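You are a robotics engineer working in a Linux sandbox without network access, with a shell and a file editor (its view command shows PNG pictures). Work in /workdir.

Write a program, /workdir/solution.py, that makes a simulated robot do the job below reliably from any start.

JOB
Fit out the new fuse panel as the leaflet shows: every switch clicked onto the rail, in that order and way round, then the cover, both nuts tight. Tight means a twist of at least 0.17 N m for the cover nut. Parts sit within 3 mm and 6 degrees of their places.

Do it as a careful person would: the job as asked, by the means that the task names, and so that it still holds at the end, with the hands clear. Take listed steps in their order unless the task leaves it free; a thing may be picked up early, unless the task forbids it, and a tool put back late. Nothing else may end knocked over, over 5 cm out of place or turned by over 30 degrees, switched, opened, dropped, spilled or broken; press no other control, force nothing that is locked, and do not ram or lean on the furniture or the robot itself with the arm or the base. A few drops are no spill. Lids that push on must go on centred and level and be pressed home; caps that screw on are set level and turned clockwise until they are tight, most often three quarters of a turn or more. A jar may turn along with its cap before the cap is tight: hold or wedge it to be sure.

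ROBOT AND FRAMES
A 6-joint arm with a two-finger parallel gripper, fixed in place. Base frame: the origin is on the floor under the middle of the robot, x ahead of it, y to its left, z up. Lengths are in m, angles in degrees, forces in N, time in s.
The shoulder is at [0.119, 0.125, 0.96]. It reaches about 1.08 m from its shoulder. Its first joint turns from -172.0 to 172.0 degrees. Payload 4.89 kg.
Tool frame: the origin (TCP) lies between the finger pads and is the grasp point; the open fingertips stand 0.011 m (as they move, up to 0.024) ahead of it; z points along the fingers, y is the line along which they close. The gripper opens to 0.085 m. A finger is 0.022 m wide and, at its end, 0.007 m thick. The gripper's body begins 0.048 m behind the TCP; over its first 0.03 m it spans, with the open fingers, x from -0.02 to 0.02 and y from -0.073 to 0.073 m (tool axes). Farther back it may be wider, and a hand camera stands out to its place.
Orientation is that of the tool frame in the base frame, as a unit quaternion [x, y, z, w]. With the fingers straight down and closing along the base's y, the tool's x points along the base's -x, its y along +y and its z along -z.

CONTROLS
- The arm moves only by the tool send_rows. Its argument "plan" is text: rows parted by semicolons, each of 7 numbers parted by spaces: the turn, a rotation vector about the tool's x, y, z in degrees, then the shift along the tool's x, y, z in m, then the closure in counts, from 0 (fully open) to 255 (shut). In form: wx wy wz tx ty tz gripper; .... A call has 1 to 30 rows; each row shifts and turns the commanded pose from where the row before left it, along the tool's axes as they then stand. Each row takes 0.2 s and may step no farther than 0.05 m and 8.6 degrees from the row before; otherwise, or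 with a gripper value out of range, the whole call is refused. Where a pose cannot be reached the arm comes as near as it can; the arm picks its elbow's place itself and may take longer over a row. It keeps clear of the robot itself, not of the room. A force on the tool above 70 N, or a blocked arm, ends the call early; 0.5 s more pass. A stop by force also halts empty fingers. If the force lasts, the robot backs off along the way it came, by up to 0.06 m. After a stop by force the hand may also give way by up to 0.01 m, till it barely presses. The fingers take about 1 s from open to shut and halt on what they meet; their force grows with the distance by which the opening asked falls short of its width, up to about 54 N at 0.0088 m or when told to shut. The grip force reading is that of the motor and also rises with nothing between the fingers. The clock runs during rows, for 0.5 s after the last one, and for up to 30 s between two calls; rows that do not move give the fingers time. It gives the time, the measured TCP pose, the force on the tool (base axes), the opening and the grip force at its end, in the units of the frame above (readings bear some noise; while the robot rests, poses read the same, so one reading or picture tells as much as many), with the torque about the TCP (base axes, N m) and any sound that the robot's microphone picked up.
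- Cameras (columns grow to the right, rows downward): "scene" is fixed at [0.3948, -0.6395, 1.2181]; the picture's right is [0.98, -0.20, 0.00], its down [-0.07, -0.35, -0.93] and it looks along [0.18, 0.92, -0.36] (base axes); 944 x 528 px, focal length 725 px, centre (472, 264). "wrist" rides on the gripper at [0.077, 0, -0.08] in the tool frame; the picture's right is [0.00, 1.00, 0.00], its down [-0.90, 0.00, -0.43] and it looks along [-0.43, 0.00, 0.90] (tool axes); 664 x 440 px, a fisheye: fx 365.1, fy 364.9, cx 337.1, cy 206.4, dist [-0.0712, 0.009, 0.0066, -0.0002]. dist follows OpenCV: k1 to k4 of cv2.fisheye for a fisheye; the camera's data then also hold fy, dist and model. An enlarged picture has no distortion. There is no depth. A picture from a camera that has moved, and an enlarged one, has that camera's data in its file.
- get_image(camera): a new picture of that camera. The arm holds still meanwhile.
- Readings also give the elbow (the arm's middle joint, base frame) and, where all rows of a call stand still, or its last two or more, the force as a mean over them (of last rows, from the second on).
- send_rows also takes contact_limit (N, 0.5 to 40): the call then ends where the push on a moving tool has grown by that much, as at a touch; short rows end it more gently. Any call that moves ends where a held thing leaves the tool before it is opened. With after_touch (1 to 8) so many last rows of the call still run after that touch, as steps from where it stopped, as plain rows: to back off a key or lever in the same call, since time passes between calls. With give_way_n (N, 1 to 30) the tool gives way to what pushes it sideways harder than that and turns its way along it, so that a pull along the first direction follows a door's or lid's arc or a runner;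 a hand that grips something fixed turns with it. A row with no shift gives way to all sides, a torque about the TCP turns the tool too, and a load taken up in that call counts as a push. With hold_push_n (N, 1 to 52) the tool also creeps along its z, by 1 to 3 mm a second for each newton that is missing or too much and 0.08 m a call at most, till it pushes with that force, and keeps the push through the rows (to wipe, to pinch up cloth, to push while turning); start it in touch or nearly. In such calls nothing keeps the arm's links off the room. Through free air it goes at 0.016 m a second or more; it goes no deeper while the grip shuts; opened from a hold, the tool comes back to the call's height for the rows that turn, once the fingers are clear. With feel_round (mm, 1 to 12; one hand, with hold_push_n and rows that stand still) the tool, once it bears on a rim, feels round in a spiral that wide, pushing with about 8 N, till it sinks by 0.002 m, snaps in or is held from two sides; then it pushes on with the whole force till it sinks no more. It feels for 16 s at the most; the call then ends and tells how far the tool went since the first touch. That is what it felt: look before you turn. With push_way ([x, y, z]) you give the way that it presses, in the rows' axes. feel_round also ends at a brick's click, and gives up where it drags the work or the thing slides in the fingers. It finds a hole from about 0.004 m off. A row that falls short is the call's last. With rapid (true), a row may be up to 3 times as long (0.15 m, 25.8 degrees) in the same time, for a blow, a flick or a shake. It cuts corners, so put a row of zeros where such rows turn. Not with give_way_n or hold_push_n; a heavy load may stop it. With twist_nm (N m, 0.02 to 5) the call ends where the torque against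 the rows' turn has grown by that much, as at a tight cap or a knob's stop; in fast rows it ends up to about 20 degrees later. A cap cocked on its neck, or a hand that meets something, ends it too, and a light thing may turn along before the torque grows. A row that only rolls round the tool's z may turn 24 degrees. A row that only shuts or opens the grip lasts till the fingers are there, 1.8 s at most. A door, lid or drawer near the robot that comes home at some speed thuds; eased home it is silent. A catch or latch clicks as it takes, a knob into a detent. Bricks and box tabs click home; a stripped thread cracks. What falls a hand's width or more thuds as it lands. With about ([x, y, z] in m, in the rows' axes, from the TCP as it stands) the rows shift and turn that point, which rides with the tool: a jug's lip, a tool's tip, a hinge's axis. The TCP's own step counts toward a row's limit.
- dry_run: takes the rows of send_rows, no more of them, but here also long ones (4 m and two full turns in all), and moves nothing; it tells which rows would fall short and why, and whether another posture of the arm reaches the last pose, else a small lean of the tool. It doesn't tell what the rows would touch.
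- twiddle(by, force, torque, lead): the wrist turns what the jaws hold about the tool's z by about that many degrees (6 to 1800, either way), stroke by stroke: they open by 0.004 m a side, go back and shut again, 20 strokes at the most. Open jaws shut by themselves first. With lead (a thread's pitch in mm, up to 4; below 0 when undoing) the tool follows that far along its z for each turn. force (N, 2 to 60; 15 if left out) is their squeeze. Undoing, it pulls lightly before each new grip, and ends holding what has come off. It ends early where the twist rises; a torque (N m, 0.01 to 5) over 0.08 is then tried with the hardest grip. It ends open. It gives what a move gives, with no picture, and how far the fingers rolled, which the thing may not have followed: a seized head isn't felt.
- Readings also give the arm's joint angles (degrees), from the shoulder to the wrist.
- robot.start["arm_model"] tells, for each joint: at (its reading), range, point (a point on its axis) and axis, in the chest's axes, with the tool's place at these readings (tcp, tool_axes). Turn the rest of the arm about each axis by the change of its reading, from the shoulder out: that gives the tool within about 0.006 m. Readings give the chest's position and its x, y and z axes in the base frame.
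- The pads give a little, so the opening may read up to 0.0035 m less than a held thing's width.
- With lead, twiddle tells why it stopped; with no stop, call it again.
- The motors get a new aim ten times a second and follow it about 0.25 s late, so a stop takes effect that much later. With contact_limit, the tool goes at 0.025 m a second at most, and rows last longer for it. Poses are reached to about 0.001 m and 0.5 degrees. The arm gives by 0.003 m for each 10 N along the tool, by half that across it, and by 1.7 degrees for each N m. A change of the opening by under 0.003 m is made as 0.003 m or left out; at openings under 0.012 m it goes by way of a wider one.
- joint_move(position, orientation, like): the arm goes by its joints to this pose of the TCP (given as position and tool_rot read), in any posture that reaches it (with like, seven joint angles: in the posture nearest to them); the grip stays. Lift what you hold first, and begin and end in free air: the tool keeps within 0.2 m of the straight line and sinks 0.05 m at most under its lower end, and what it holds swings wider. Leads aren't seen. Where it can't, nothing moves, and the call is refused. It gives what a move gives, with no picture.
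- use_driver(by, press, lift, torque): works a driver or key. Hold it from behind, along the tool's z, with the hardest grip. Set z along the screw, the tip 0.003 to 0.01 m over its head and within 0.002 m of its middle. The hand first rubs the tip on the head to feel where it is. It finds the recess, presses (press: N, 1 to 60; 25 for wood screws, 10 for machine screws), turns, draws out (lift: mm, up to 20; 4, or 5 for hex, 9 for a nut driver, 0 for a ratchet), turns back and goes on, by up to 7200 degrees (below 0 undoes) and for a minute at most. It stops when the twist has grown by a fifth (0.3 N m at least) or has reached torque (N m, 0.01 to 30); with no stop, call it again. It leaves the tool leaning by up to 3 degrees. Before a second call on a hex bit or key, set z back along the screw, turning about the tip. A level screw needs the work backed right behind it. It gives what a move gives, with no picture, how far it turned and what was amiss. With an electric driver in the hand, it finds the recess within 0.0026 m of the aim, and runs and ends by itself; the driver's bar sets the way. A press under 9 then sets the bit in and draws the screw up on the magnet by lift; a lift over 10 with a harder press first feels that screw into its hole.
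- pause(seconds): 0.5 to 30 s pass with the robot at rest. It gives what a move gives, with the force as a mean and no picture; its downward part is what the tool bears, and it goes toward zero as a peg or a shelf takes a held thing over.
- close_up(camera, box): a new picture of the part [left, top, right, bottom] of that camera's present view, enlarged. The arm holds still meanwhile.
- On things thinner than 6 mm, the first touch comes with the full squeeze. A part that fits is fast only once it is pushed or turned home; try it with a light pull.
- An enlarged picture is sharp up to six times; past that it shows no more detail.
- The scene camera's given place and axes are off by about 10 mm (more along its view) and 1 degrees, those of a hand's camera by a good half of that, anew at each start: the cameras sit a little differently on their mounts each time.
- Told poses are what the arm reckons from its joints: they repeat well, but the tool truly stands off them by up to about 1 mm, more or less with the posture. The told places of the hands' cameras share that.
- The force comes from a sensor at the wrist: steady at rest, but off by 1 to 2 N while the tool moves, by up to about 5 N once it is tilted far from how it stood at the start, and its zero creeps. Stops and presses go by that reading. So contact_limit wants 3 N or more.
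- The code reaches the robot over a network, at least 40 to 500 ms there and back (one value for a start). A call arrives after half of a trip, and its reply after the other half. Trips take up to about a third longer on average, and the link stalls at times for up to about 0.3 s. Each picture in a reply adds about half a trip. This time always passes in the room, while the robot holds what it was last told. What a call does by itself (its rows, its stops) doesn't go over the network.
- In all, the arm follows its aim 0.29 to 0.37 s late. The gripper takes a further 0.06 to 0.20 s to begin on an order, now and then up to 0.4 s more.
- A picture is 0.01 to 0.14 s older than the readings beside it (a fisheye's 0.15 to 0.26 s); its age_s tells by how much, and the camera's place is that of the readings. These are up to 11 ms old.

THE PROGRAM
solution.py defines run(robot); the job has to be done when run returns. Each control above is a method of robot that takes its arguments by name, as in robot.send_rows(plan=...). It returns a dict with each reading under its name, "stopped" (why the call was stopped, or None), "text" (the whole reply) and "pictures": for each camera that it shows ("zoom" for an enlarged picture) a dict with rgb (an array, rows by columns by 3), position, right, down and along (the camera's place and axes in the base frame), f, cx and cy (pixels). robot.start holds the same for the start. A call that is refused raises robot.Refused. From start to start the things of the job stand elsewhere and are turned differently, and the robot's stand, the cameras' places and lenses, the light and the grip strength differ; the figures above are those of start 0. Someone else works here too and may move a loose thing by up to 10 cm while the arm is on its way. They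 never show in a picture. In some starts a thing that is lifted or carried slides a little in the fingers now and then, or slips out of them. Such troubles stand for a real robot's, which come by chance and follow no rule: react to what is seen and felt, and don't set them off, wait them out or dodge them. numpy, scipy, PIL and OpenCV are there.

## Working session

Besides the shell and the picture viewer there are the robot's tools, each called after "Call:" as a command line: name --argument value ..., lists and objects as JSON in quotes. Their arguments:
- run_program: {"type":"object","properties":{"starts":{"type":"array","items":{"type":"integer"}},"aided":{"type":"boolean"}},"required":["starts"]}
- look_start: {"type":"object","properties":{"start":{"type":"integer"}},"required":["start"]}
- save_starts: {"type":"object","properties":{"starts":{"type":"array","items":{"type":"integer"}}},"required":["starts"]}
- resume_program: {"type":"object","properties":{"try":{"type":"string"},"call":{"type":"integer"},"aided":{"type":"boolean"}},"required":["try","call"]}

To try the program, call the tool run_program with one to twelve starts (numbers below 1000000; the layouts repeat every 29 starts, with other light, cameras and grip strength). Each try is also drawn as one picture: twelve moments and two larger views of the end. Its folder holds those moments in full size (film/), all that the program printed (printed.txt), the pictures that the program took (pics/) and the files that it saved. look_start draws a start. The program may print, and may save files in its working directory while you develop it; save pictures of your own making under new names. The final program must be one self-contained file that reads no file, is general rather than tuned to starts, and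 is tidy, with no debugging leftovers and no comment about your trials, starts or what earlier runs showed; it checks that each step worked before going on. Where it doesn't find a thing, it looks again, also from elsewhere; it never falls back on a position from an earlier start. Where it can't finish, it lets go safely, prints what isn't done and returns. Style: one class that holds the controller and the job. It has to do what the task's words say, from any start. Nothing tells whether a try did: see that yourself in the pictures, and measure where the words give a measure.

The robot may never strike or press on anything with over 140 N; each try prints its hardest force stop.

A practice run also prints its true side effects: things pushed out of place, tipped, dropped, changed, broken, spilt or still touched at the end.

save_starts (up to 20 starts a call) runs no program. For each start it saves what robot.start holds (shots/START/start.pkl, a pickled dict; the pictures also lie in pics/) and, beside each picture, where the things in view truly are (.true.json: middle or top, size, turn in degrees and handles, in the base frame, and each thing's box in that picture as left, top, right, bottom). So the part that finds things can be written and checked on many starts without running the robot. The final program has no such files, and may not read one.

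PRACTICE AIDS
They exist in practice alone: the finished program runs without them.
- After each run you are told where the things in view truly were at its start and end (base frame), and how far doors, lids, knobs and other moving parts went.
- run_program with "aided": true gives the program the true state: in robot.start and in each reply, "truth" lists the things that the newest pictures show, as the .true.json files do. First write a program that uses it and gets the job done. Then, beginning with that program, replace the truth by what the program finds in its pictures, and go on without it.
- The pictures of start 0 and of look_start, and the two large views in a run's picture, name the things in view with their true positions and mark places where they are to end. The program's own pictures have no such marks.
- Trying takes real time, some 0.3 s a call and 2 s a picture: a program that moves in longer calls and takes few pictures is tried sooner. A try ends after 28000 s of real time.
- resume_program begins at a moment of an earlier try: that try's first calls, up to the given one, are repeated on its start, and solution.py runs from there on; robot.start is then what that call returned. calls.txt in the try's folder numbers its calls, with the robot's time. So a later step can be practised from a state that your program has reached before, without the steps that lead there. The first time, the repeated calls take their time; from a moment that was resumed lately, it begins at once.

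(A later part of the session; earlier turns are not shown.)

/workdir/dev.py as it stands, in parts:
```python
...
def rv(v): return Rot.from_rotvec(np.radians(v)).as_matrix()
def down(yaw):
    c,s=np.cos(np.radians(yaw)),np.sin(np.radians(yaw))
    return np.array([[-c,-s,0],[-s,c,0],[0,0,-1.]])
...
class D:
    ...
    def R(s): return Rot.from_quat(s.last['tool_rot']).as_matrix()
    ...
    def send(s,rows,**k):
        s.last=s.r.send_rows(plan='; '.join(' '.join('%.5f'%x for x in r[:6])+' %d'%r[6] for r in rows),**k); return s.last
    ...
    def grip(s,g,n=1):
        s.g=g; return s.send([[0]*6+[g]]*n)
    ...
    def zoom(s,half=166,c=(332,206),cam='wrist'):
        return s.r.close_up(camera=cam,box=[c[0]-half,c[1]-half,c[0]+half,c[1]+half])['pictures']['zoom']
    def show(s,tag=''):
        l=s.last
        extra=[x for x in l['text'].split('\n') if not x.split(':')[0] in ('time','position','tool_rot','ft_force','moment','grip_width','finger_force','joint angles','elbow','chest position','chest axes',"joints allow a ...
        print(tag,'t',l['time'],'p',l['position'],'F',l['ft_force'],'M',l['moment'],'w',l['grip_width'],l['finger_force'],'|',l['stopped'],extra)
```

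View /workdir/tmp/m1.png

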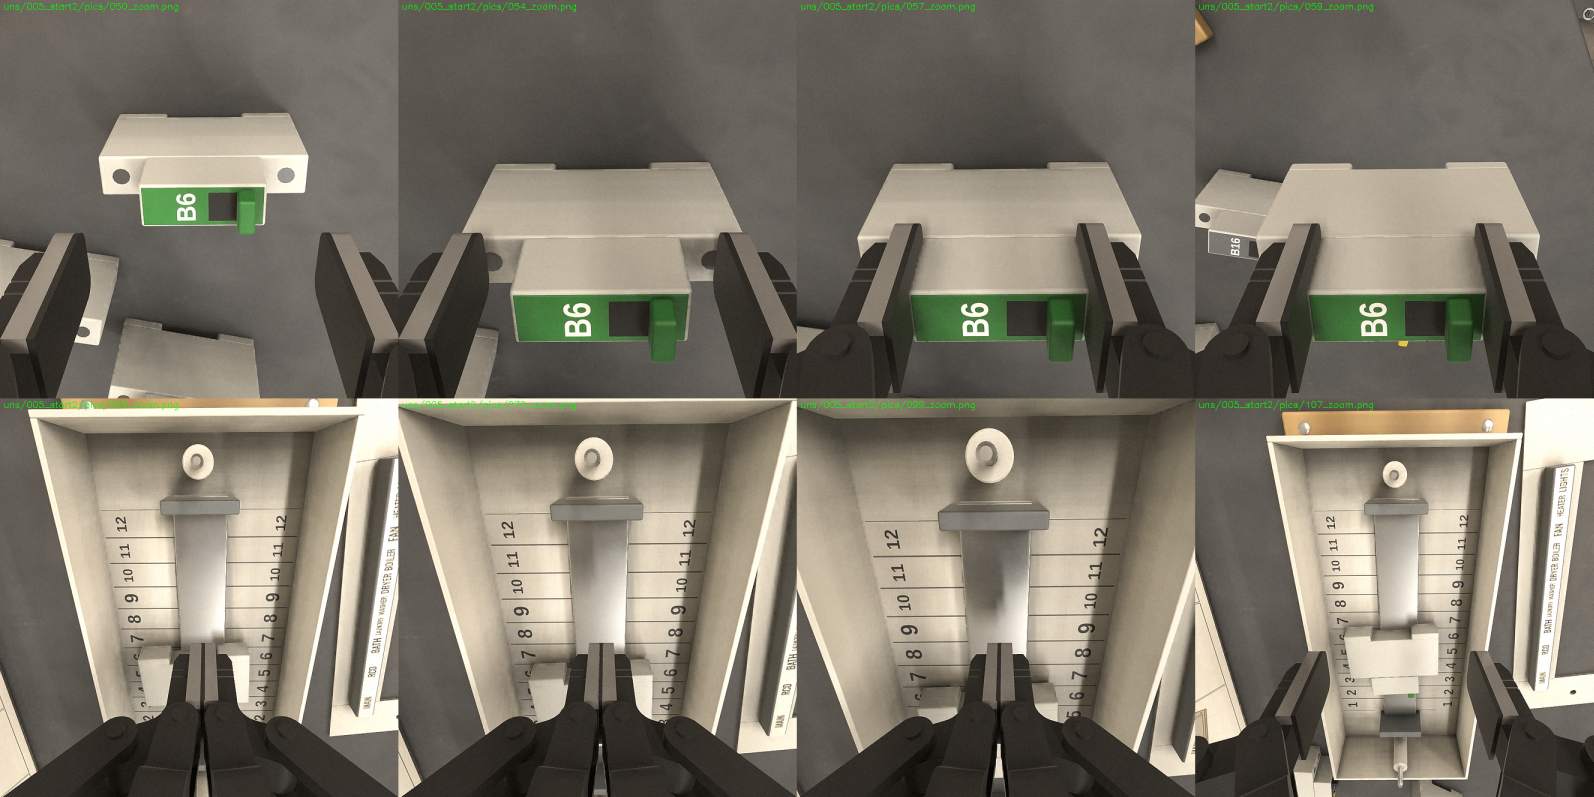

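```bash
cd /workdir; grep -n "stopped" runs/005_start2/printed.txt | cut -c100-900; sed -n 44,72p runs/005_start2/calls.txt
cat > solution.py <<'E'
import sys; sys.path.insert(0,'/workdir')
from dev import *
def run(robot):
    d=D(robot)
    for P0,yaw in (([0.68,0.19,0.9],135),([0.35,0.28,0.9],-60)):
        r=robot.joint_move(position=P0,orientation=Rot.from_matrix(down(yaw)).as_quat().tolist())
        cp=np.array(P0);cR=down(yaw)
        def rep(tag):
            e=(d.p-cp)*1000; a=np.degrees(Rot.from_matrix(d.R@cR.T).as_rotvec()); print(tag,'t',d.last['time'],'err',e.round(2),a.round(2),d.last['joint angles'])
        d.last=r; rep('jm')
        d.last=robot.pause(seconds=1); rep('pause')
        seq=[[0,0,0,0,0,0]]*2+[[0,0,0,0.0003,0,0]]*4+[[0,0,0,-0.0003,0,0]]*4+[[0,0,0,0,0.0003,0]]*4+[[0,0,0,0,-0.0003,0]]*4+[[0.2,0,0,0,0,0]]*3+[[-0.2,0,0,0,0,0]]*3+[[0,0,0.2,0,0,0]]*3+[[0,0,-0.2,0,0,0]]*3+[[0,0,0,0,0,0.03],[0]*6,[0,0,0,0,0,-0.03],[0]*6,[0,0,0,0.03,0,0],[0]*6,[0,0,0,-0.03,0,0],[0]*6,[0,0,0,0,0.03,0],[0]*6,[0,0,0,0,-0.03,0],[0]*6]
        for row in seq:
            d.send([row+[0]]); cp=cp+cR@np.array(row[3:]); cR=cR@rv(row[:3]); rep(row)
E
```

```text
| stopped in row 15: the force on the tool changed by as much as was asked; the commanded pose now lies on the row's line, as far along as the tool got ["stopped in row 15: the force on the tool changed by as much as was asked; the commanded pose now lies on the row's line, as far along as the tool got"]
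d in row 1: the held thing left the tool; the commanded pose is now the measured one ['stopped in row 1: the held thing left the tool; the commanded pose is now the measured one']
.1 | stopped in row 5: the force on the tool changed by as much as was asked; the commanded pose now lies on the row's line, as far along as the tool got ["stopped in row 5: the force on the tool changed by as much as was asked; the commanded pose now lies on the row's line, as far along as the tool got"]
 stopped in row 7: the force on the tool changed by as much as was asked; the commanded pose now lies on the row's line, as far along as the tool got ["stopped in row 7: the force on the tool changed by as much as was asked; the commanded pose now lies on the row's line, as far along as the tool got"]
44 61.1 s send_rows
45 61.2 s close_up
46 63.5 s send_rows
47 63.6 s close_up
48 65.1 s send_rows
49 65.2 s close_up
50 67.7 s send_rows
51 68.9 s send_rows
52 69.9 s send_rows
53 70.9 s send_rows
54 71.0 s close_up
55 72.0 s send_rows
56 73.0 s send_rows
57 74.0 s send_rows
58 74.1 s close_up
59 75.1 s send_rows
60 76.1 s send_rows
61 77.1 s send_rows
62 78.1 s send_rows
63 79.1 s send_rows
64 80.1 s send_rows
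65 81.1 s send_rows
66 82.1 s send_rows
67 83.1 s send_rows
68 84.1 s send_rows
69 85.1 s send_rows
70 86.0 s send_rows
71 87.0 s send_rows
72 88.0 s send_rows
```

Call:
run_program --starts '[2]'

```text
start 2: the program ran to its end; ended at 96 s after 88 calls; force stops 0; side effects: none; picture: runs/006_start2/film.png
truly, at the start (base frame, m): fuse panel cover middle [0.547, 0.071, 0.749], turned -37.0 degrees; main switch middle [0.908, 0.14, 0.758], turned -142.0 degrees; earth trip switch middle [0.57, 0.476, 0.758], turned -140.0 degrees; grey breaker middle [0.411, 0.391, 0.779], turned -82.0 degrees; grey breaker middle [1.007, 0.025, 0.779], turned -19.0 degrees; blue breaker middle [0.718, -0.038, 0.779], turned -61.0 degrees; blue breaker middle [0.464, 0.568, 0.779], turned -64.0 degrees; orange breaker middle [0.783, -0.07, 0.779], turned -43.0 degrees; green breaker middle [0.351, 0.285, 0.779], turned -70.0 degrees; yellow breaker middle [0.314, 0.426, 0.779], turned -84.0 degrees; green breaker middle [0.88, 0.027, 0.779], turned -68.0 degrees; cover nut middle [0.513, 0.413, 0.747], turned -2.0 degrees; cover nut middle [0.919, -0.084, 0.747], turned -97.0 degrees
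truly, at the end (base frame, m): fuse panel cover middle [0.547, 0.071, 0.749], turned -37.0 degrees; main switch middle [0.908, 0.14, 0.758], turned -142.0 degrees; earth trip switch middle [0.57, 0.476, 0.758], turned -140.0 degrees; grey breaker middle [0.411, 0.391, 0.779], turned -82.0 degrees; grey breaker middle [1.007, 0.025, 0.779], turned -19.0 degrees; blue breaker middle [0.718, -0.038, 0.779], turned -61.0 degrees; blue breaker middle [0.464, 0.568, 0.779], turned -64.0 degrees; orange breaker middle [0.783, -0.07, 0.779], turned -43.0 degrees; green breaker middle [0.351, 0.285, 0.779], turned -70.0 degrees; yellow breaker middle [0.314, 0.426, 0.779], turned -84.0 degrees; green breaker middle [0.88, 0.027, 0.779], turned -68.0 degrees; cover nut middle [0.513, 0.413, 0.747], turned -2.0 degrees; cover nut middle [0.919, -0.084, 0.747], turned -97.0 degrees
24.6, -3.6, 0.0, 131.6, 127.7, 90.0, 84.4]
[0.2, 0, 0, 0, 0, 0] t 74.8 err [0.2 0.6 0.2] [ 0.22 -0.21  0.15] [24.6, -3.6, 0.0, 131.6, 127.7, 90.0, 84.4]
[-0.2, 0, 0, 0, 0, 0] t 75.8 err [0.3 0.6 0.2] [ 0.12 -0.03  0.15] [24.6, -3.6, 0.0, 131.6, 127.7, 90.0, 84.4]
[-0.2, 0, 0, 0, 0, 0] t 76.8 err [0.2 0.6 0.2] [0.02 0.14 0.15] [24.6, -3.6, 0.0, 131.6, 127.7, 90.0, 84.4]
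[-0.2, 0, 0, 0, 0, 0] t 77.8 err [0.2 0.6 0.2] [-0.08  0.31  0.16] [24.6, -3.6, 0.0, 131.6, 127.7, 90.0, 84.4]
[0, 0, 0.2, 0, 0, 0] t 78.8 err [0.2 0.6 0.2] [-0.06 -0.1   0.04] [24.7, -3.7, 0.0, 131.8, 128.1, 90.1, 84.9]
[0, 0, 0.2, 0, 0, 0] t 79.8 err [0.2 0.6 0.1] [-0.06 -0.1   0.24] [24.7, -3.7, 0.0, 131.8, 128.1, 90.1, 84.9]
[0, 0, 0.2, 0, 0, 0] t 80.8 err [0.2 0.5 0.1] [-0.06 -0.1  -0.07] [24.7, -3.7, 0.0, 131.8, 128.1, 90.1, 85.4]
[0, 0, -0.2, 0, 0, 0] t 81.8 err [0.2 0.5 0.1] [-0.06 -0.1  -0.27] [24.7, -3.7, 0.0, 131.8, 128.1, 90.1, 85.4]
[0, 0, -0.2, 0, 0, 0] t 82.8 err [0.2 0.6 0.1] [-0.06 -0.1  -0.06] [24.7, -3.7, 0.0, 131.8, 128.1, 90.1, 84.9]
[0, 0, -0.2, 0, 0, 0] t 83.8 err [0.2 0.6 0.1] [-0.06 -0.1  -0.26] [24.7, -3.7, 0.0, 131.8, 128.1, 90.1, 84.9]
[0, 0, 0, 0, 0, 0.03] t 84.7 err [-0.5  0.  -0.1] [-0.1   0.06 -0.26] [24.7, -0.2, 0.0, 134.3, 134.1, 90.1, 84.8]
[0, 0, 0, 0, 0, 0] t 85.8 err [-0.5  0.2 -0.1] [-0.06 -0.1  -0.26] [24.7, -0.2, 0.0, 134.3, 134.1, 90.1, 84.9]
[0, 0, 0, 0, 0, -0.03] t 86.8 err [0.  0.1 0.2] [-0.06 -0.1  -0.26] [24.7, -3.8, 0.0, 131.9, 128.1, 90.1, 84.8]
[0, 0, 0, 0, 0, 0] t 87.7 err [0.1 0.1 0.2] [-0.06 -0.1  -0.26] [24.7, -3.8, 0.0, 131.9, 128.1, 90.1, 84.8]
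[0, 0, 0, 0.03, 0, 0] t 88.7 err [ 0.1  -0.18  0.3 ] [-0.21 -0.14 -0.26] [29.1, -2.5, 0.0, 130.7, 128.1, 90.2, 89.3]
[0, 0, 0, 0, 0, 0] t 89.7 err [ 0.2  -0.18  0.4 ] [-0.06 -0.1  -0.26] [29.1, -2.6, 0.0, 130.7, 128.1, 90.1, 89.2]
[0, 0, 0, -0.03, 0, 0] t 90.7 err [0.2 0.5 0.1] [-0.   -0.   -0.26] [24.6, -3.8, 0.0, 131.8, 128.1, 90.0, 84.8]
[0, 0, 0, 0, 0, 0] t 91.7 err [ 0.2 -0.1  0.5] [-0.06 -0.1  -0.26] [24.6, -3.8, 0.0, 131.9, 128.1, 90.1, 84.8]
[0, 0, 0, 0, 0.03, 0] t 92.7 err [-0.08 -0.1   0.  ] [-0.1   0.06 -0.26] [25.0, 0.5, 0.0, 127.8, 128.2, 90.1, 85.2]
[0, 0, 0, 0, 0, 0] t 93.7 err [-0.08 -0.3  -0.1 ] [-0.06 -0.1  -0.26] [25.0, 0.5, 0.0, 127.9, 128.4, 90.1, 85.2]
[0, 0, 0, 0, -0.03, 0] t 94.7 err [-0.1 -0.1 -0.3] [-0.06 -0.1  -0.26] [24.6, -3.8, 0.0, 132.0, 128.3, 90.1, 84.8]
[0, 0, 0, 0, 0, 0] t 95.7 err [-0.2  0.  -0.2] [-0.06 -0.1  -0.26] [24.6, -3.7, 0.0, 131.9, 128.2, 90.1, 84.8]
```

```bash
cd /workdir; head -66 runs/006_start2/printed.txt
```

```text
jm t 3.5 err [-0.1  0.3 -0.3] [ 0.04  0.11 -0.03] [5.1, 27.3, 0.0, 92.6, 119.8, 89.9, -129.7]
pause t 5.1 err [-0.1  0.2 -0.2] [ 0.04  0.11 -0.18] [5.1, 27.3, 0.0, 92.6, 119.8, 89.9, -129.7]
[0, 0, 0, 0, 0, 0] t 6.1 err [-0.1  0.2 -0.2] [ 0.04  0.11 -0.18] [5.1, 27.3, 0.0, 92.6, 119.8, 89.9, -129.7]
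[0, 0, 0, 0, 0, 0] t 7.1 err [-0.1  0.2 -0.2] [ 0.04  0.11 -0.18] [5.1, 27.3, 0.0, 92.6, 119.8, 89.9, -129.7]
[0, 0, 0, 0.0003, 0, 0] t 8.1 err [-0.31  0.41 -0.2 ] [ 0.04  0.11 -0.18] [5.1, 27.3, 0.0, 92.6, 119.8, 89.9, -129.7]
[0, 0, 0, 0.0003, 0, 0] t 9.1 err [ 0.18 -0.18  0.  ] [ 0.04  0.11 -0.18] [5.0, 27.4, 0.0, 92.5, 119.8, 89.9, -129.8]
[0, 0, 0, 0.0003, 0, 0] t 10.1 err [-0.14  0.24  0.  ] [ 0.04  0.11 -0.18] [5.0, 27.4, 0.0, 92.5, 119.8, 89.9, -129.8]
[0, 0, 0, 0.0003, 0, 0] t 11.1 err [-0.35  0.45  0.  ] [ 0.04  0.11 -0.18] [5.0, 27.4, 0.0, 92.5, 119.8, 89.9, -129.8]
[0, 0, 0, -0.0003, 0, 0] t 12.1 err [-0.14  0.24  0.  ] [ 0.04  0.11 -0.18] [5.0, 27.4, 0.0, 92.5, 119.8, 89.9, -129.8]
[0, 0, 0, -0.0003, 0, 0] t 13.1 err [0.08 0.02 0.  ] [ 0.04  0.11 -0.18] [5.0, 27.4, 0.0, 92.5, 119.8, 89.9, -129.8]
[0, 0, 0, -0.0003, 0, 0] t 14.1 err [ 0.29 -0.29  0.  ] [ 0.04  0.11 -0.18] [5.0, 27.4, 0.0, 92.5, 119.8, 89.9, -129.8]
[0, 0, 0, -0.0003, 0, 0] t 15.0 err [ 0.5 -0.4  0. ] [ 0.04  0.11 -0.18] [5.0, 27.4, 0.0, 92.5, 119.8, 89.9, -129.8]
[0, 0, 0, 0, 0.0003, 0] t 16.0 err [-0.29 -0.19 -0.1 ] [ 0.04  0.11 -0.18] [5.1, 27.3, 0.0, 92.7, 119.8, 89.9, -129.7]
[0, 0, 0, 0, 0.0003, 0] t 17.0 err [ 0.02  0.02 -0.1 ] [ 0.04  0.11 -0.18] [5.1, 27.2, 0.0, 92.7, 119.8, 89.9, -129.7]
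[0, 0, 0, 0, 0.0003, 0] t 18.0 err [ 0.24  0.24 -0.1 ] [ 0.04  0.11 -0.18] [5.1, 27.3, 0.0, 92.7, 119.8, 89.9, -129.7]
[0, 0, 0, 0, 0.0003, 0] t 19.0 err [ 0.45  0.45 -0.1 ] [ 0.04  0.11 -0.18] [5.1, 27.3, 0.0, 92.7, 119.8, 89.9, -129.7]
[0, 0, 0, 0, -0.0003, 0] t 20.0 err [ 0.24  0.24 -0.1 ] [ 0.04  0.11 -0.18] [5.1, 27.3, 0.0, 92.7, 119.8, 89.9, -129.7]
[0, 0, 0, 0, -0.0003, 0] t 21.0 err [ 0.02  0.02 -0.1 ] [ 0.04  0.11 -0.18] [5.1, 27.3, 0.0, 92.7, 119.8, 89.9, -129.7]
[0, 0, 0, 0, -0.0003, 0] t 22.0 err [-0.19 -0.19 -0.1 ] [ 0.04  0.11 -0.18] [5.1, 27.3, 0.0, 92.7, 119.8, 89.9, -129.7]
[0, 0, 0, 0, -0.0003, 0] t 23.0 err [-0.4 -0.4 -0.1] [ 0.04  0.11 -0.18] [5.1, 27.3, 0.0, 92.7, 119.8, 89.9, -129.7]
[0.2, 0, 0, 0, 0, 0] t 24.0 err [-0.4 -0.4 -0.1] [-0.1   0.25 -0.18] [5.1, 27.3, 0.0, 92.7, 119.8, 89.9, -129.7]
[0.2, 0, 0, 0, 0, 0] t 25.0 err [-0.6 -0.4 -0.2] [-0.2  -0.12 -0.18] [5.1, 27.1, 0.0, 93.1, 120.6, 90.0, -129.7]
[0.2, 0, 0, 0, 0, 0] t 26.0 err [ 0.7 -0.5  0. ] [ 0.12 -0.05 -0.18] [4.9, 27.1, 0.0, 93.1, 120.6, 89.5, -129.9]
[-0.2, 0, 0, 0, 0, 0] t 27.0 err [ 0.6 -0.4  0. ] [ 0.27 -0.19 -0.18] [4.9, 27.1, 0.0, 93.1, 120.6, 89.5, -129.9]
[-0.2, 0, 0, 0, 0, 0] t 28.1 err [ 0.6 -0.3  0. ] [-0.06 -0.26 -0.18] [5.1, 27.2, 0.0, 93.0, 120.5, 90.0, -129.7]
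[-0.2, 0, 0, 0, 0, 0] t 29.1 err [ 0.8 -0.3  0.1] [ 0.04  0.11 -0.18] [5.0, 27.4, 0.0, 92.5, 119.8, 89.9, -129.8]
[0, 0, 0.2, 0, 0, 0] t 30.1 err [ 0.7 -0.3  0. ] [0.04 0.11 0.02] [5.0, 27.4, 0.0, 92.5, 119.8, 89.9, -129.8]
[0, 0, 0.2, 0, 0, 0] t 31.1 err [ 0.7 -0.3  0. ] [0.04 0.11 0.22] [5.1, 27.4, 0.0, 92.5, 119.8, 89.9, -129.8]
[0, 0, 0.2, 0, 0, 0] t 32.1 err [ 0.7 -0.3  0. ] [ 0.04  0.11 -0.2 ] [5.0, 27.4, 0.0, 92.5, 119.8, 89.9, -129.2]
[0, 0, -0.2, 0, 0, 0] t 33.1 err [ 0.7 -0.3  0. ] [ 0.04  0.11 -0.4 ] [5.0, 27.4, 0.0, 92.5, 119.8, 89.9, -129.3]
[0, 0, -0.2, 0, 0, 0] t 34.1 err [ 0.7 -0.3  0. ] [0.04 0.11 0.02] [5.0, 27.4, 0.0, 92.5, 119.8, 89.9, -129.8]
[0, 0, -0.2, 0, 0, 0] t 35.1 err [ 0.7 -0.3  0. ] [ 0.04  0.11 -0.18] [5.0, 27.4, 0.0, 92.5, 119.8, 89.9, -129.8]
[0, 0, 0, 0, 0, 0.03] t 36.1 err [ 0.  -0.3  0.2] [ 0.09  0.21 -0.18] [5.1, 29.4, 0.0, 94.3, 123.6, 89.9, -129.7]
[0, 0, 0, 0, 0, 0] t 37.1 err [ 0.  -0.3  0.2] [ 0.04  0.11 -0.18] [5.1, 29.4, 0.0, 94.3, 123.6, 89.9, -129.7]
[0, 0, 0, 0, 0, -0.03] t 38.0 err [ 0.  -0.1 -0.5] [ 0.04  0.11 -0.18] [5.1, 27.3, 0.0, 92.7, 119.9, 89.9, -129.7]
[0, 0, 0, 0, 0, 0] t 39.0 err [ 0.  -0.1 -0.4] [ 0.04  0.11 -0.18] [5.1, 27.3, 0.0, 92.6, 119.8, 89.9, -129.7]
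[0, 0, 0, 0.03, 0, 0] t 40.0 err [-0.11 -0.29 -0.1 ] [ 0.09  0.21 -0.18] [3.0, 29.1, 0.0, 89.8, 118.7, 89.9, -131.8]
[0, 0, 0, 0, 0, 0] t 41.0 err [ 0.09 -0.39  0.1 ] [ 0.04  0.11 -0.18] [3.0, 29.1, 0.0, 89.8, 118.7, 89.9, -131.8]
[0, 0, 0, -0.03, 0, 0] t 42.0 err [ 0.4 -0.1 -0.1] [-0.    0.   -0.18] [5.1, 27.3, 0.0, 92.6, 119.9, 90.0, -129.7]
[0, 0, 0, 0, 0, 0] t 43.0 err [ 0.4 -0.1 -0.1] [ 0.04  0.11 -0.18] [5.1, 27.4, 0.0, 92.5, 119.8, 89.9, -129.7]
[0, 0, 0, 0, 0.03, 0] t 44.1 err [-0.09 -0.09  0.6 ] [ 0.15  0.06 -0.18] [3.2, 24.1, 0.0, 97.5, 121.6, 89.9, -131.6]
[0, 0, 0, 0, 0, 0] t 45.1 err [-0.29 -0.09  0.4 ] [ 0.04  0.11 -0.18] [3.3, 24.1, 0.0, 97.5, 121.5, 89.9, -131.5]
[0, 0, 0, 0, -0.03, 0] t 46.2 err [-0.5  0.4  0. ] [ 0.04  0.11 -0.18] [5.1, 27.3, 0.0, 92.6, 119.7, 90.0, -129.7]
[0, 0, 0, 0, 0, 0] t 47.2 err [-0.6  0.4  0. ] [ 0.04  0.11 -0.18] [5.1, 27.3, 0.0, 92.6, 119.8, 89.9, -129.7]
jm t 52.3 err [0.1 0.7 0.3] [-0.11 -0.2   0.16] [24.8, -3.8, 0.0, 131.9, 128.3, 90.2, 84.6]
pause t 53.9 err [0.1 0.7 0.3] [-0.11 -0.2   0.25] [24.8, -3.8, 0.0, 131.9, 128.3, 90.2, 84.6]
[0, 0, 0, 0, 0, 0] t 54.9 err [0.1 0.7 0.3] [-0.11 -0.2   0.25] [24.8, -3.8, 0.0, 131.9, 128.3, 90.2, 84.6]
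[0, 0, 0, 0, 0, 0] t 55.9 err [0.1 0.7 0.3] [-0.11 -0.2   0.25] [24.8, -3.8, 0.0, 131.9, 128.3, 90.2, 84.6]
[0, 0, 0, 0.0003, 0, 0] t 56.9 err [0.25 0.44 0.3 ] [-0.11 -0.2   0.25] [24.8, -3.8, 0.0, 131.9, 128.3, 90.2, 84.6]
[0, 0, 0, 0.0003, 0, 0] t 57.9 err [0.4  0.18 0.3 ] [-0.11 -0.2   0.25] [24.8, -3.8, 0.0, 131.9, 128.3, 90.2, 84.6]
[0, 0, 0, 0.0003, 0, 0] t 58.9 err [ 0.55 -0.08  0.3 ] [-0.11 -0.2   0.25] [24.8, -3.8, 0.0, 131.9, 128.3, 90.2, 84.6]
[0, 0, 0, 0.0003, 0, 0] t 59.9 err [-0.3  -0.64  0.2 ] [-0.11 -0.2   0.25] [24.8, -3.9, 0.0, 132.0, 128.3, 90.2, 84.6]
[0, 0, 0, -0.0003, 0, 0] t 60.9 err [-0.45 -0.38  0.2 ] [-0.11 -0.2   0.25] [24.8, -3.9, 0.0, 132.0, 128.3, 90.2, 84.6]
[0, 0, 0, -0.0003, 0, 0] t 61.9 err [-0.6  -0.12  0.2 ] [-0.11 -0.2   0.25] [24.8, -3.9, 0.0, 132.0, 128.3, 90.2, 84.6]
[0, 0, 0, -0.0003, 0, 0] t 62.9 err [0.35 0.14 0.3 ] [-0.11 -0.2   0.25] [24.8, -3.8, 0.0, 131.9, 128.3, 90.2, 84.6]
[0, 0, 0, -0.0003, 0, 0] t 63.9 err [0.1 0.4 0.2] [-0.11 -0.2   0.25] [24.8, -3.8, 0.0, 131.9, 128.3, 90.2, 84.6]
[0, 0, 0, 0, 0.0003, 0] t 64.9 err [-0.16  0.25  0.2 ] [-0.11 -0.2   0.25] [24.8, -3.8, 0.0, 131.9, 128.3, 90.2, 84.6]
[0, 0, 0, 0, 0.0003, 0] t 65.9 err [-0.42  0.1   0.2 ] [-0.11 -0.2   0.25] [24.8, -3.8, 0.0, 131.9, 128.3, 90.2, 84.6]
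[0, 0, 0, 0, 0.0003, 0] t 66.9 err [ 0.22 -0.05  0.2 ] [-0.11 -0.2   0.25] [24.7, -3.7, 0.0, 131.8, 128.3, 90.2, 84.5]
[0, 0, 0, 0, 0.0003, 0] t 67.9 err [-0.04 -0.2   0.1 ] [-0.11 -0.2   0.25] [24.7, -3.7, 0.0, 131.8, 128.3, 90.2, 84.5]
[0, 0, 0, 0, -0.0003, 0] t 68.8 err [ 0.22 -0.05  0.1 ] [-0.11 -0.2   0.25] [24.7, -3.7, 0.0, 131.8, 128.3, 90.2, 84.5]
[0, 0, 0, 0, -0.0003, 0] t 69.9 err [-0.42  0.3   0.1 ] [-0.11 -0.2   0.25] [24.8, -3.8, 0.0, 131.9, 128.3, 90.2, 84.6]
[0, 0, 0, 0, -0.0003, 0] t 70.9 err [-0.16  0.45  0.1 ] [-0.11 -0.2   0.25] [24.8, -3.8, 0.0, 131.9, 128.3, 90.2, 84.6]
[0, 0, 0, 0, -0.0003, 0] t 71.8 err [0.1 0.6 0.1] [-0.11 -0.2   0.25] [24.8, -3.8, 0.0, 131.9, 128.3, 90.2, 84.6]
[0.2, 0, 0, 0, 0, 0] t 72.8 err [0.2 0.6 0.2] [0.02 0.14 0.15] [24.6, -3.6, 0.0, 131.6, 127.7, 90.0, 84.4]
[0.2, 0, 0, 0, 0, 0] t 73.8 err [0.3 0.6 0.2] [ 0.12 -0.03  0.15] [24.6, -3.6, 0.0, 131.6, 127.7, 90.0, 84.4]
```

```bash
cd /workdir; cat >> dev.py <<'E'
class C(D):
    def __init__(s,robot):
        D.__init__(s,robot); s.cp=s.p; s.cR=s.R
    def send(s,rows,**k):
        D.send(s,rows,**k)
        if s.last['stopped']: s.cp,s.cR=s.p,s.R
        else:
            for r in rows: s.cp=s.cp+s.cR@np.array(r[3:6]); s.cR=s.cR@rv(r[:3])
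        return s.last
    def rows(s,p,R,step=0.045,turn=8,n=None):
        p0,R0=s.cp,s.cR
        w=Rot.from_matrix(R0.T@R).as_rotvec()
        n=n or max(1,int(np.ceil(max(np.linalg.norm(p-p0)/step,np.degrees(np.linalg.norm(w))/turn))))
        return [[*np.degrees(w/n),*((R0@Rot.from_rotvec(w*i/n).as_matrix()).T@(p-p0)/n),s.g] for i in range(n)]
    def go(s,p,R=None,**k): return D.go(s,p,s.cR if R is None else R,**k)
    def by(s,v,**k): return s.go(s.cp+np.array(v),**k)
E
cat > solution.py <<'E'
import sys; sys.path.insert(0,'/workdir')
from dev import *
B=np.array([0.6501,0.2257,0.740]); RB=rv([0,0,-45.56])
def rel(d,tag):
    l=d.last; print(tag,'t',l['time'],'box',((d.p-B)@RB*1000).round(1),'cmd',((d.cp-B)@RB*1000).round(1),'F',(np.array(l['ft_force'])@RB).round(1),'M',(np.array(l['moment'])@RB).round(2),l['grip_width'],l['stopped'],[x for x in l['text'].split('\n') if 'sound' in x or 'click' in x], [k for k in l if k not in robot0])
def run(robot):
    global robot0; robot0=set(robot.start)|{"joints allow a turn about the tool's z of"}
    d=C(robot)
    for S,yaw,slot,dy in (([0.3506,0.2845,0.74],-70.7,4,0),([0.3138,0.4255,0.74],-84.5,5,0),([0.4107,0.3905,0.74],-82.5,7,0.0015),([0.4635,0.5675,0.74],-64.5,9,0)):
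        d.g=60
        S=np.array(S); RS=rv([0,0,yaw]); R=down(yaw+180)
        p=S+RS@[0.004,0,0.047+0.002+0.021]
        d.go(p+[0,0,0.15],R); d.go(p+[0,0,0.01]); d.go(p,step=0.005)
        d.grip(255); d.show('gripped')
        d.go(p+[0,0,0.16]); d.zoom(140,(332,240))
        R=down(-45.56+180)
        p=B+RB@[0.0182*(slot-6.5)+0.004,dy,0.0184+0.070]
        d.go(p+[0,0,0.14]+RB@[0.003,0,0],R); rel(d,'above')
        d.go(p+[0,0,0.012]+RB@[0.003,0,0],step=0.02); rel(d,'low')
        d.go(p+[0,0,0.008]); d.zoom(200); rel(d,'hover')
        if d.last['grip_width']<0.03: continue
        for i in range(26):
            d.by([0,0,-0.001]); rel(d,i)
            if d.last['ft_force'][2]>50 or 'click' in d.last['text']: break
        print(d.last['text']); d.zoom(200)
        d.go(p); rel(d,'back')
        d.by([0,0,0.004]); rel(d,'pull'); d.go(p)
        if slot==9:
            for i in range(4): d.by(RB@[0.001,0,0]); rel(d,'side')
        d.grip(60); rel(d,'open'); d.by([0,0,0.08]); d.zoom(200); d.by([0,0,0.06])
E
```

```text
(no output)
```

Call:
run_program --starts '[2]'

```text
start 2: the program ran to its end; ended at 200 s after 180 calls; force stops 0; side effects: none; picture: runs/007_start2/film.png
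truly, at the start (base frame, m): fuse panel cover middle [0.547, 0.071, 0.749], turned -37.0 degrees; main switch middle [0.908, 0.14, 0.758], turned -142.0 degrees; earth trip switch middle [0.57, 0.476, 0.758], turned -140.0 degrees; grey breaker middle [0.411, 0.391, 0.779], turned -82.0 degrees; grey breaker middle [1.007, 0.025, 0.779], turned -19.0 degrees; blue breaker middle [0.718, -0.038, 0.779], turned -61.0 degrees; blue breaker middle [0.464, 0.568, 0.779], turned -64.0 degrees; orange breaker middle [0.783, -0.07, 0.779], turned -43.0 degrees; green breaker middle [0.351, 0.285, 0.779], turned -70.0 degrees; yellow breaker middle [0.314, 0.426, 0.779], turned -84.0 degrees; green breaker middle [0.88, 0.027, 0.779], turned -68.0 degrees; cover nut middle [0.513, 0.413, 0.747], turned -2.0 degrees; cover nut middle [0.919, -0.084, 0.747], turned -97.0 degrees
truly, at the end (base frame, m): fuse panel cover middle [0.547, 0.071, 0.749], turned -37.0 degrees; main switch middle [0.908, 0.14, 0.758], turned -142.0 degrees; earth trip switch middle [0.57, 0.476, 0.758], turned -140.0 degrees; grey breaker middle [0.657, 0.221, 0.796], turned -46.0 degrees; grey breaker middle [1.007, 0.025, 0.779], turned -19.0 degrees; blue breaker middle [0.718, -0.038, 0.779], turned -61.0 degrees; blue breaker middle [0.685, 0.191, 0.796], turned -45.0 degrees; orange breaker middle [0.783, -0.07, 0.779], turned -43.0 degrees; green breaker middle [0.618, 0.259, 0.796], turned -45.0 degrees; yellow breaker middle [0.631, 0.246, 0.796], turned -45.0 degrees; green breaker middle [0.88, 0.027, 0.779], turned -68.0 degrees; cover nut middle [0.513, 0.413, 0.747], turned -2.0 degrees; cover nut middle [0.919, -0.084, 0.747], turned -97.0 degrees; fuse panel leaflet middle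 [0.804, 0.476, 0.873], turned -48.0 degrees
.3 -3.5 14. ] M [0.08 0.16 0.01] 0.0448 None [] []
15 t 179.2 box [48.8  0.8 87.4] cmd [49.5  0.  80.4] F [-2.1 -1.6 13.9] M [-0.15  0.08  0.04] 0.0448 None [] []
16 t 180.2 box [48.9  0.8 87.4] cmd [49.5  0.  79.4] F [-2.4 -4.9 18.7] M [0.06 0.13 0.01] 0.0448 None [] []
17 t 181.2 box [48.9  0.8 87.4] cmd [49.5  0.  78.4] F [-2.7 -2.4 18.1] M [0.11 0.16 0.08] 0.0448 None [] []
18 t 182.3 box [48.9  0.9 87.4] cmd [49.5  0.  77.4] F [-2.5 -6.2 23.1] M [0.07 0.38 0.03] 0.0448 None [] []
19 t 183.3 box [49.   1.  87.4] cmd [49.5  0.  76.4] F [-0.2 -5.3 24.8] M [0.13 0.31 0.02] 0.0448 None [] []
20 t 184.3 box [49.1  1.  87.4] cmd [49.5  0.  75.4] F [ 0.3 -5.4 25.9] M [0.07 0.37 0.02] 0.0448 None [] []
21 t 185.3 box [49.1  1.  87.3] cmd [49.5  0.  74.4] F [ 0.8 -1.9 25.1] M [-0.38  0.34  0.07] 0.0448 None [] []
22 t 186.3 box [49.3  1.  87.3] cmd [49.5  0.  73.4] F [-2.5 -3.8 30.2] M [-0.62  0.16  0.01] 0.0448 None [] []
23 t 187.3 box [49.3  1.  87.3] cmd [49.5  0.  72.4] F [-0.  -3.6 30.7] M [-0.6   0.3   0.02] 0.0448 None [] []
24 t 188.3 box [49.3  1.  87.2] cmd [49.5  0.  71.4] F [-0.5 -2.3 30.3] M [-0.39  0.03  0.08] 0.0448 None [] []
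25 t 189.3 box [49.7  1.1 87.1] cmd [49.5  0.  70.4] F [-4.6 -4.4 38.2] M [0.07 0.26 0.04] 0.0448 None [] []
time: 189.3
position: [0.6857, 0.191, 0.8271]
tool_rot: [0.922, -0.388, 0.002, 0.001]
ft_force: [-6.4, 0.2, 38.2]
moment: [0.23, 0.13, 0.04]
grip_width: 0.0448
finger_force: 42.5
joint angles: [5.2, 33.6, 0.0, 95.1, 128.8, 90.1, -129.1]
elbow: [0.294, 0.028, 1.314]
joints allow a turn about the tool's z of: [300.0, -40.0]
chest position: [-0.0008, -0.0003, 0.9601]
chest axes: [[1.0, 0.0, 0.001], [0.0, 1.0, 0.0003], [-0.001, -0.0003, 1.0]]
back t 190.5 box [48.9  1.  87.5] cmd [49.5  0.  88.4] F [ 0.6  0.7 -1.5] M [0.13 0.04 0.02] 0.0448 None [] []
pull t 191.5 box [48.5  0.6 91.4] cmd [49.5  0.  92.4] F [-0.1 -0.5 -1.8] M [0.08 0.01 0.01] 0.0448 None [] []
side t 193.5 box [49.3  0.7 87.4] cmd [50.5 -0.  88.4] F [-0.5  0.8 -1.1] M [0.3  0.09 0.04] 0.0448 None [] []
side t 194.5 box [50.9  0.8 88.1] cmd [51.5 -0.  88.4] F [-0.5  0.1 -1.8] M [ 0.23 -0.01  0.01] 0.0448 None [] []
side t 195.4 box [51.5  0.6 87.9] cmd [52.5 -0.  88.4] F [-0.6  1.3 -1. ] M [0.25 0.08 0.05] 0.0448 None [] []
side t 196.4 box [52.7  0.8 87.3] cmd [53.5 -0.  88.4] F [-0.4  0.8 -0.9] M [0.15 0.02 0.04] 0.0448 None [] []
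open t 197.8 box [52.7  0.9 87.3] cmd [53.5 -0.  88.4] F [ 0.1 -0.5  0. ] M [0.05 0.01 0.02] 0.0654 None [] ['mean force']
```

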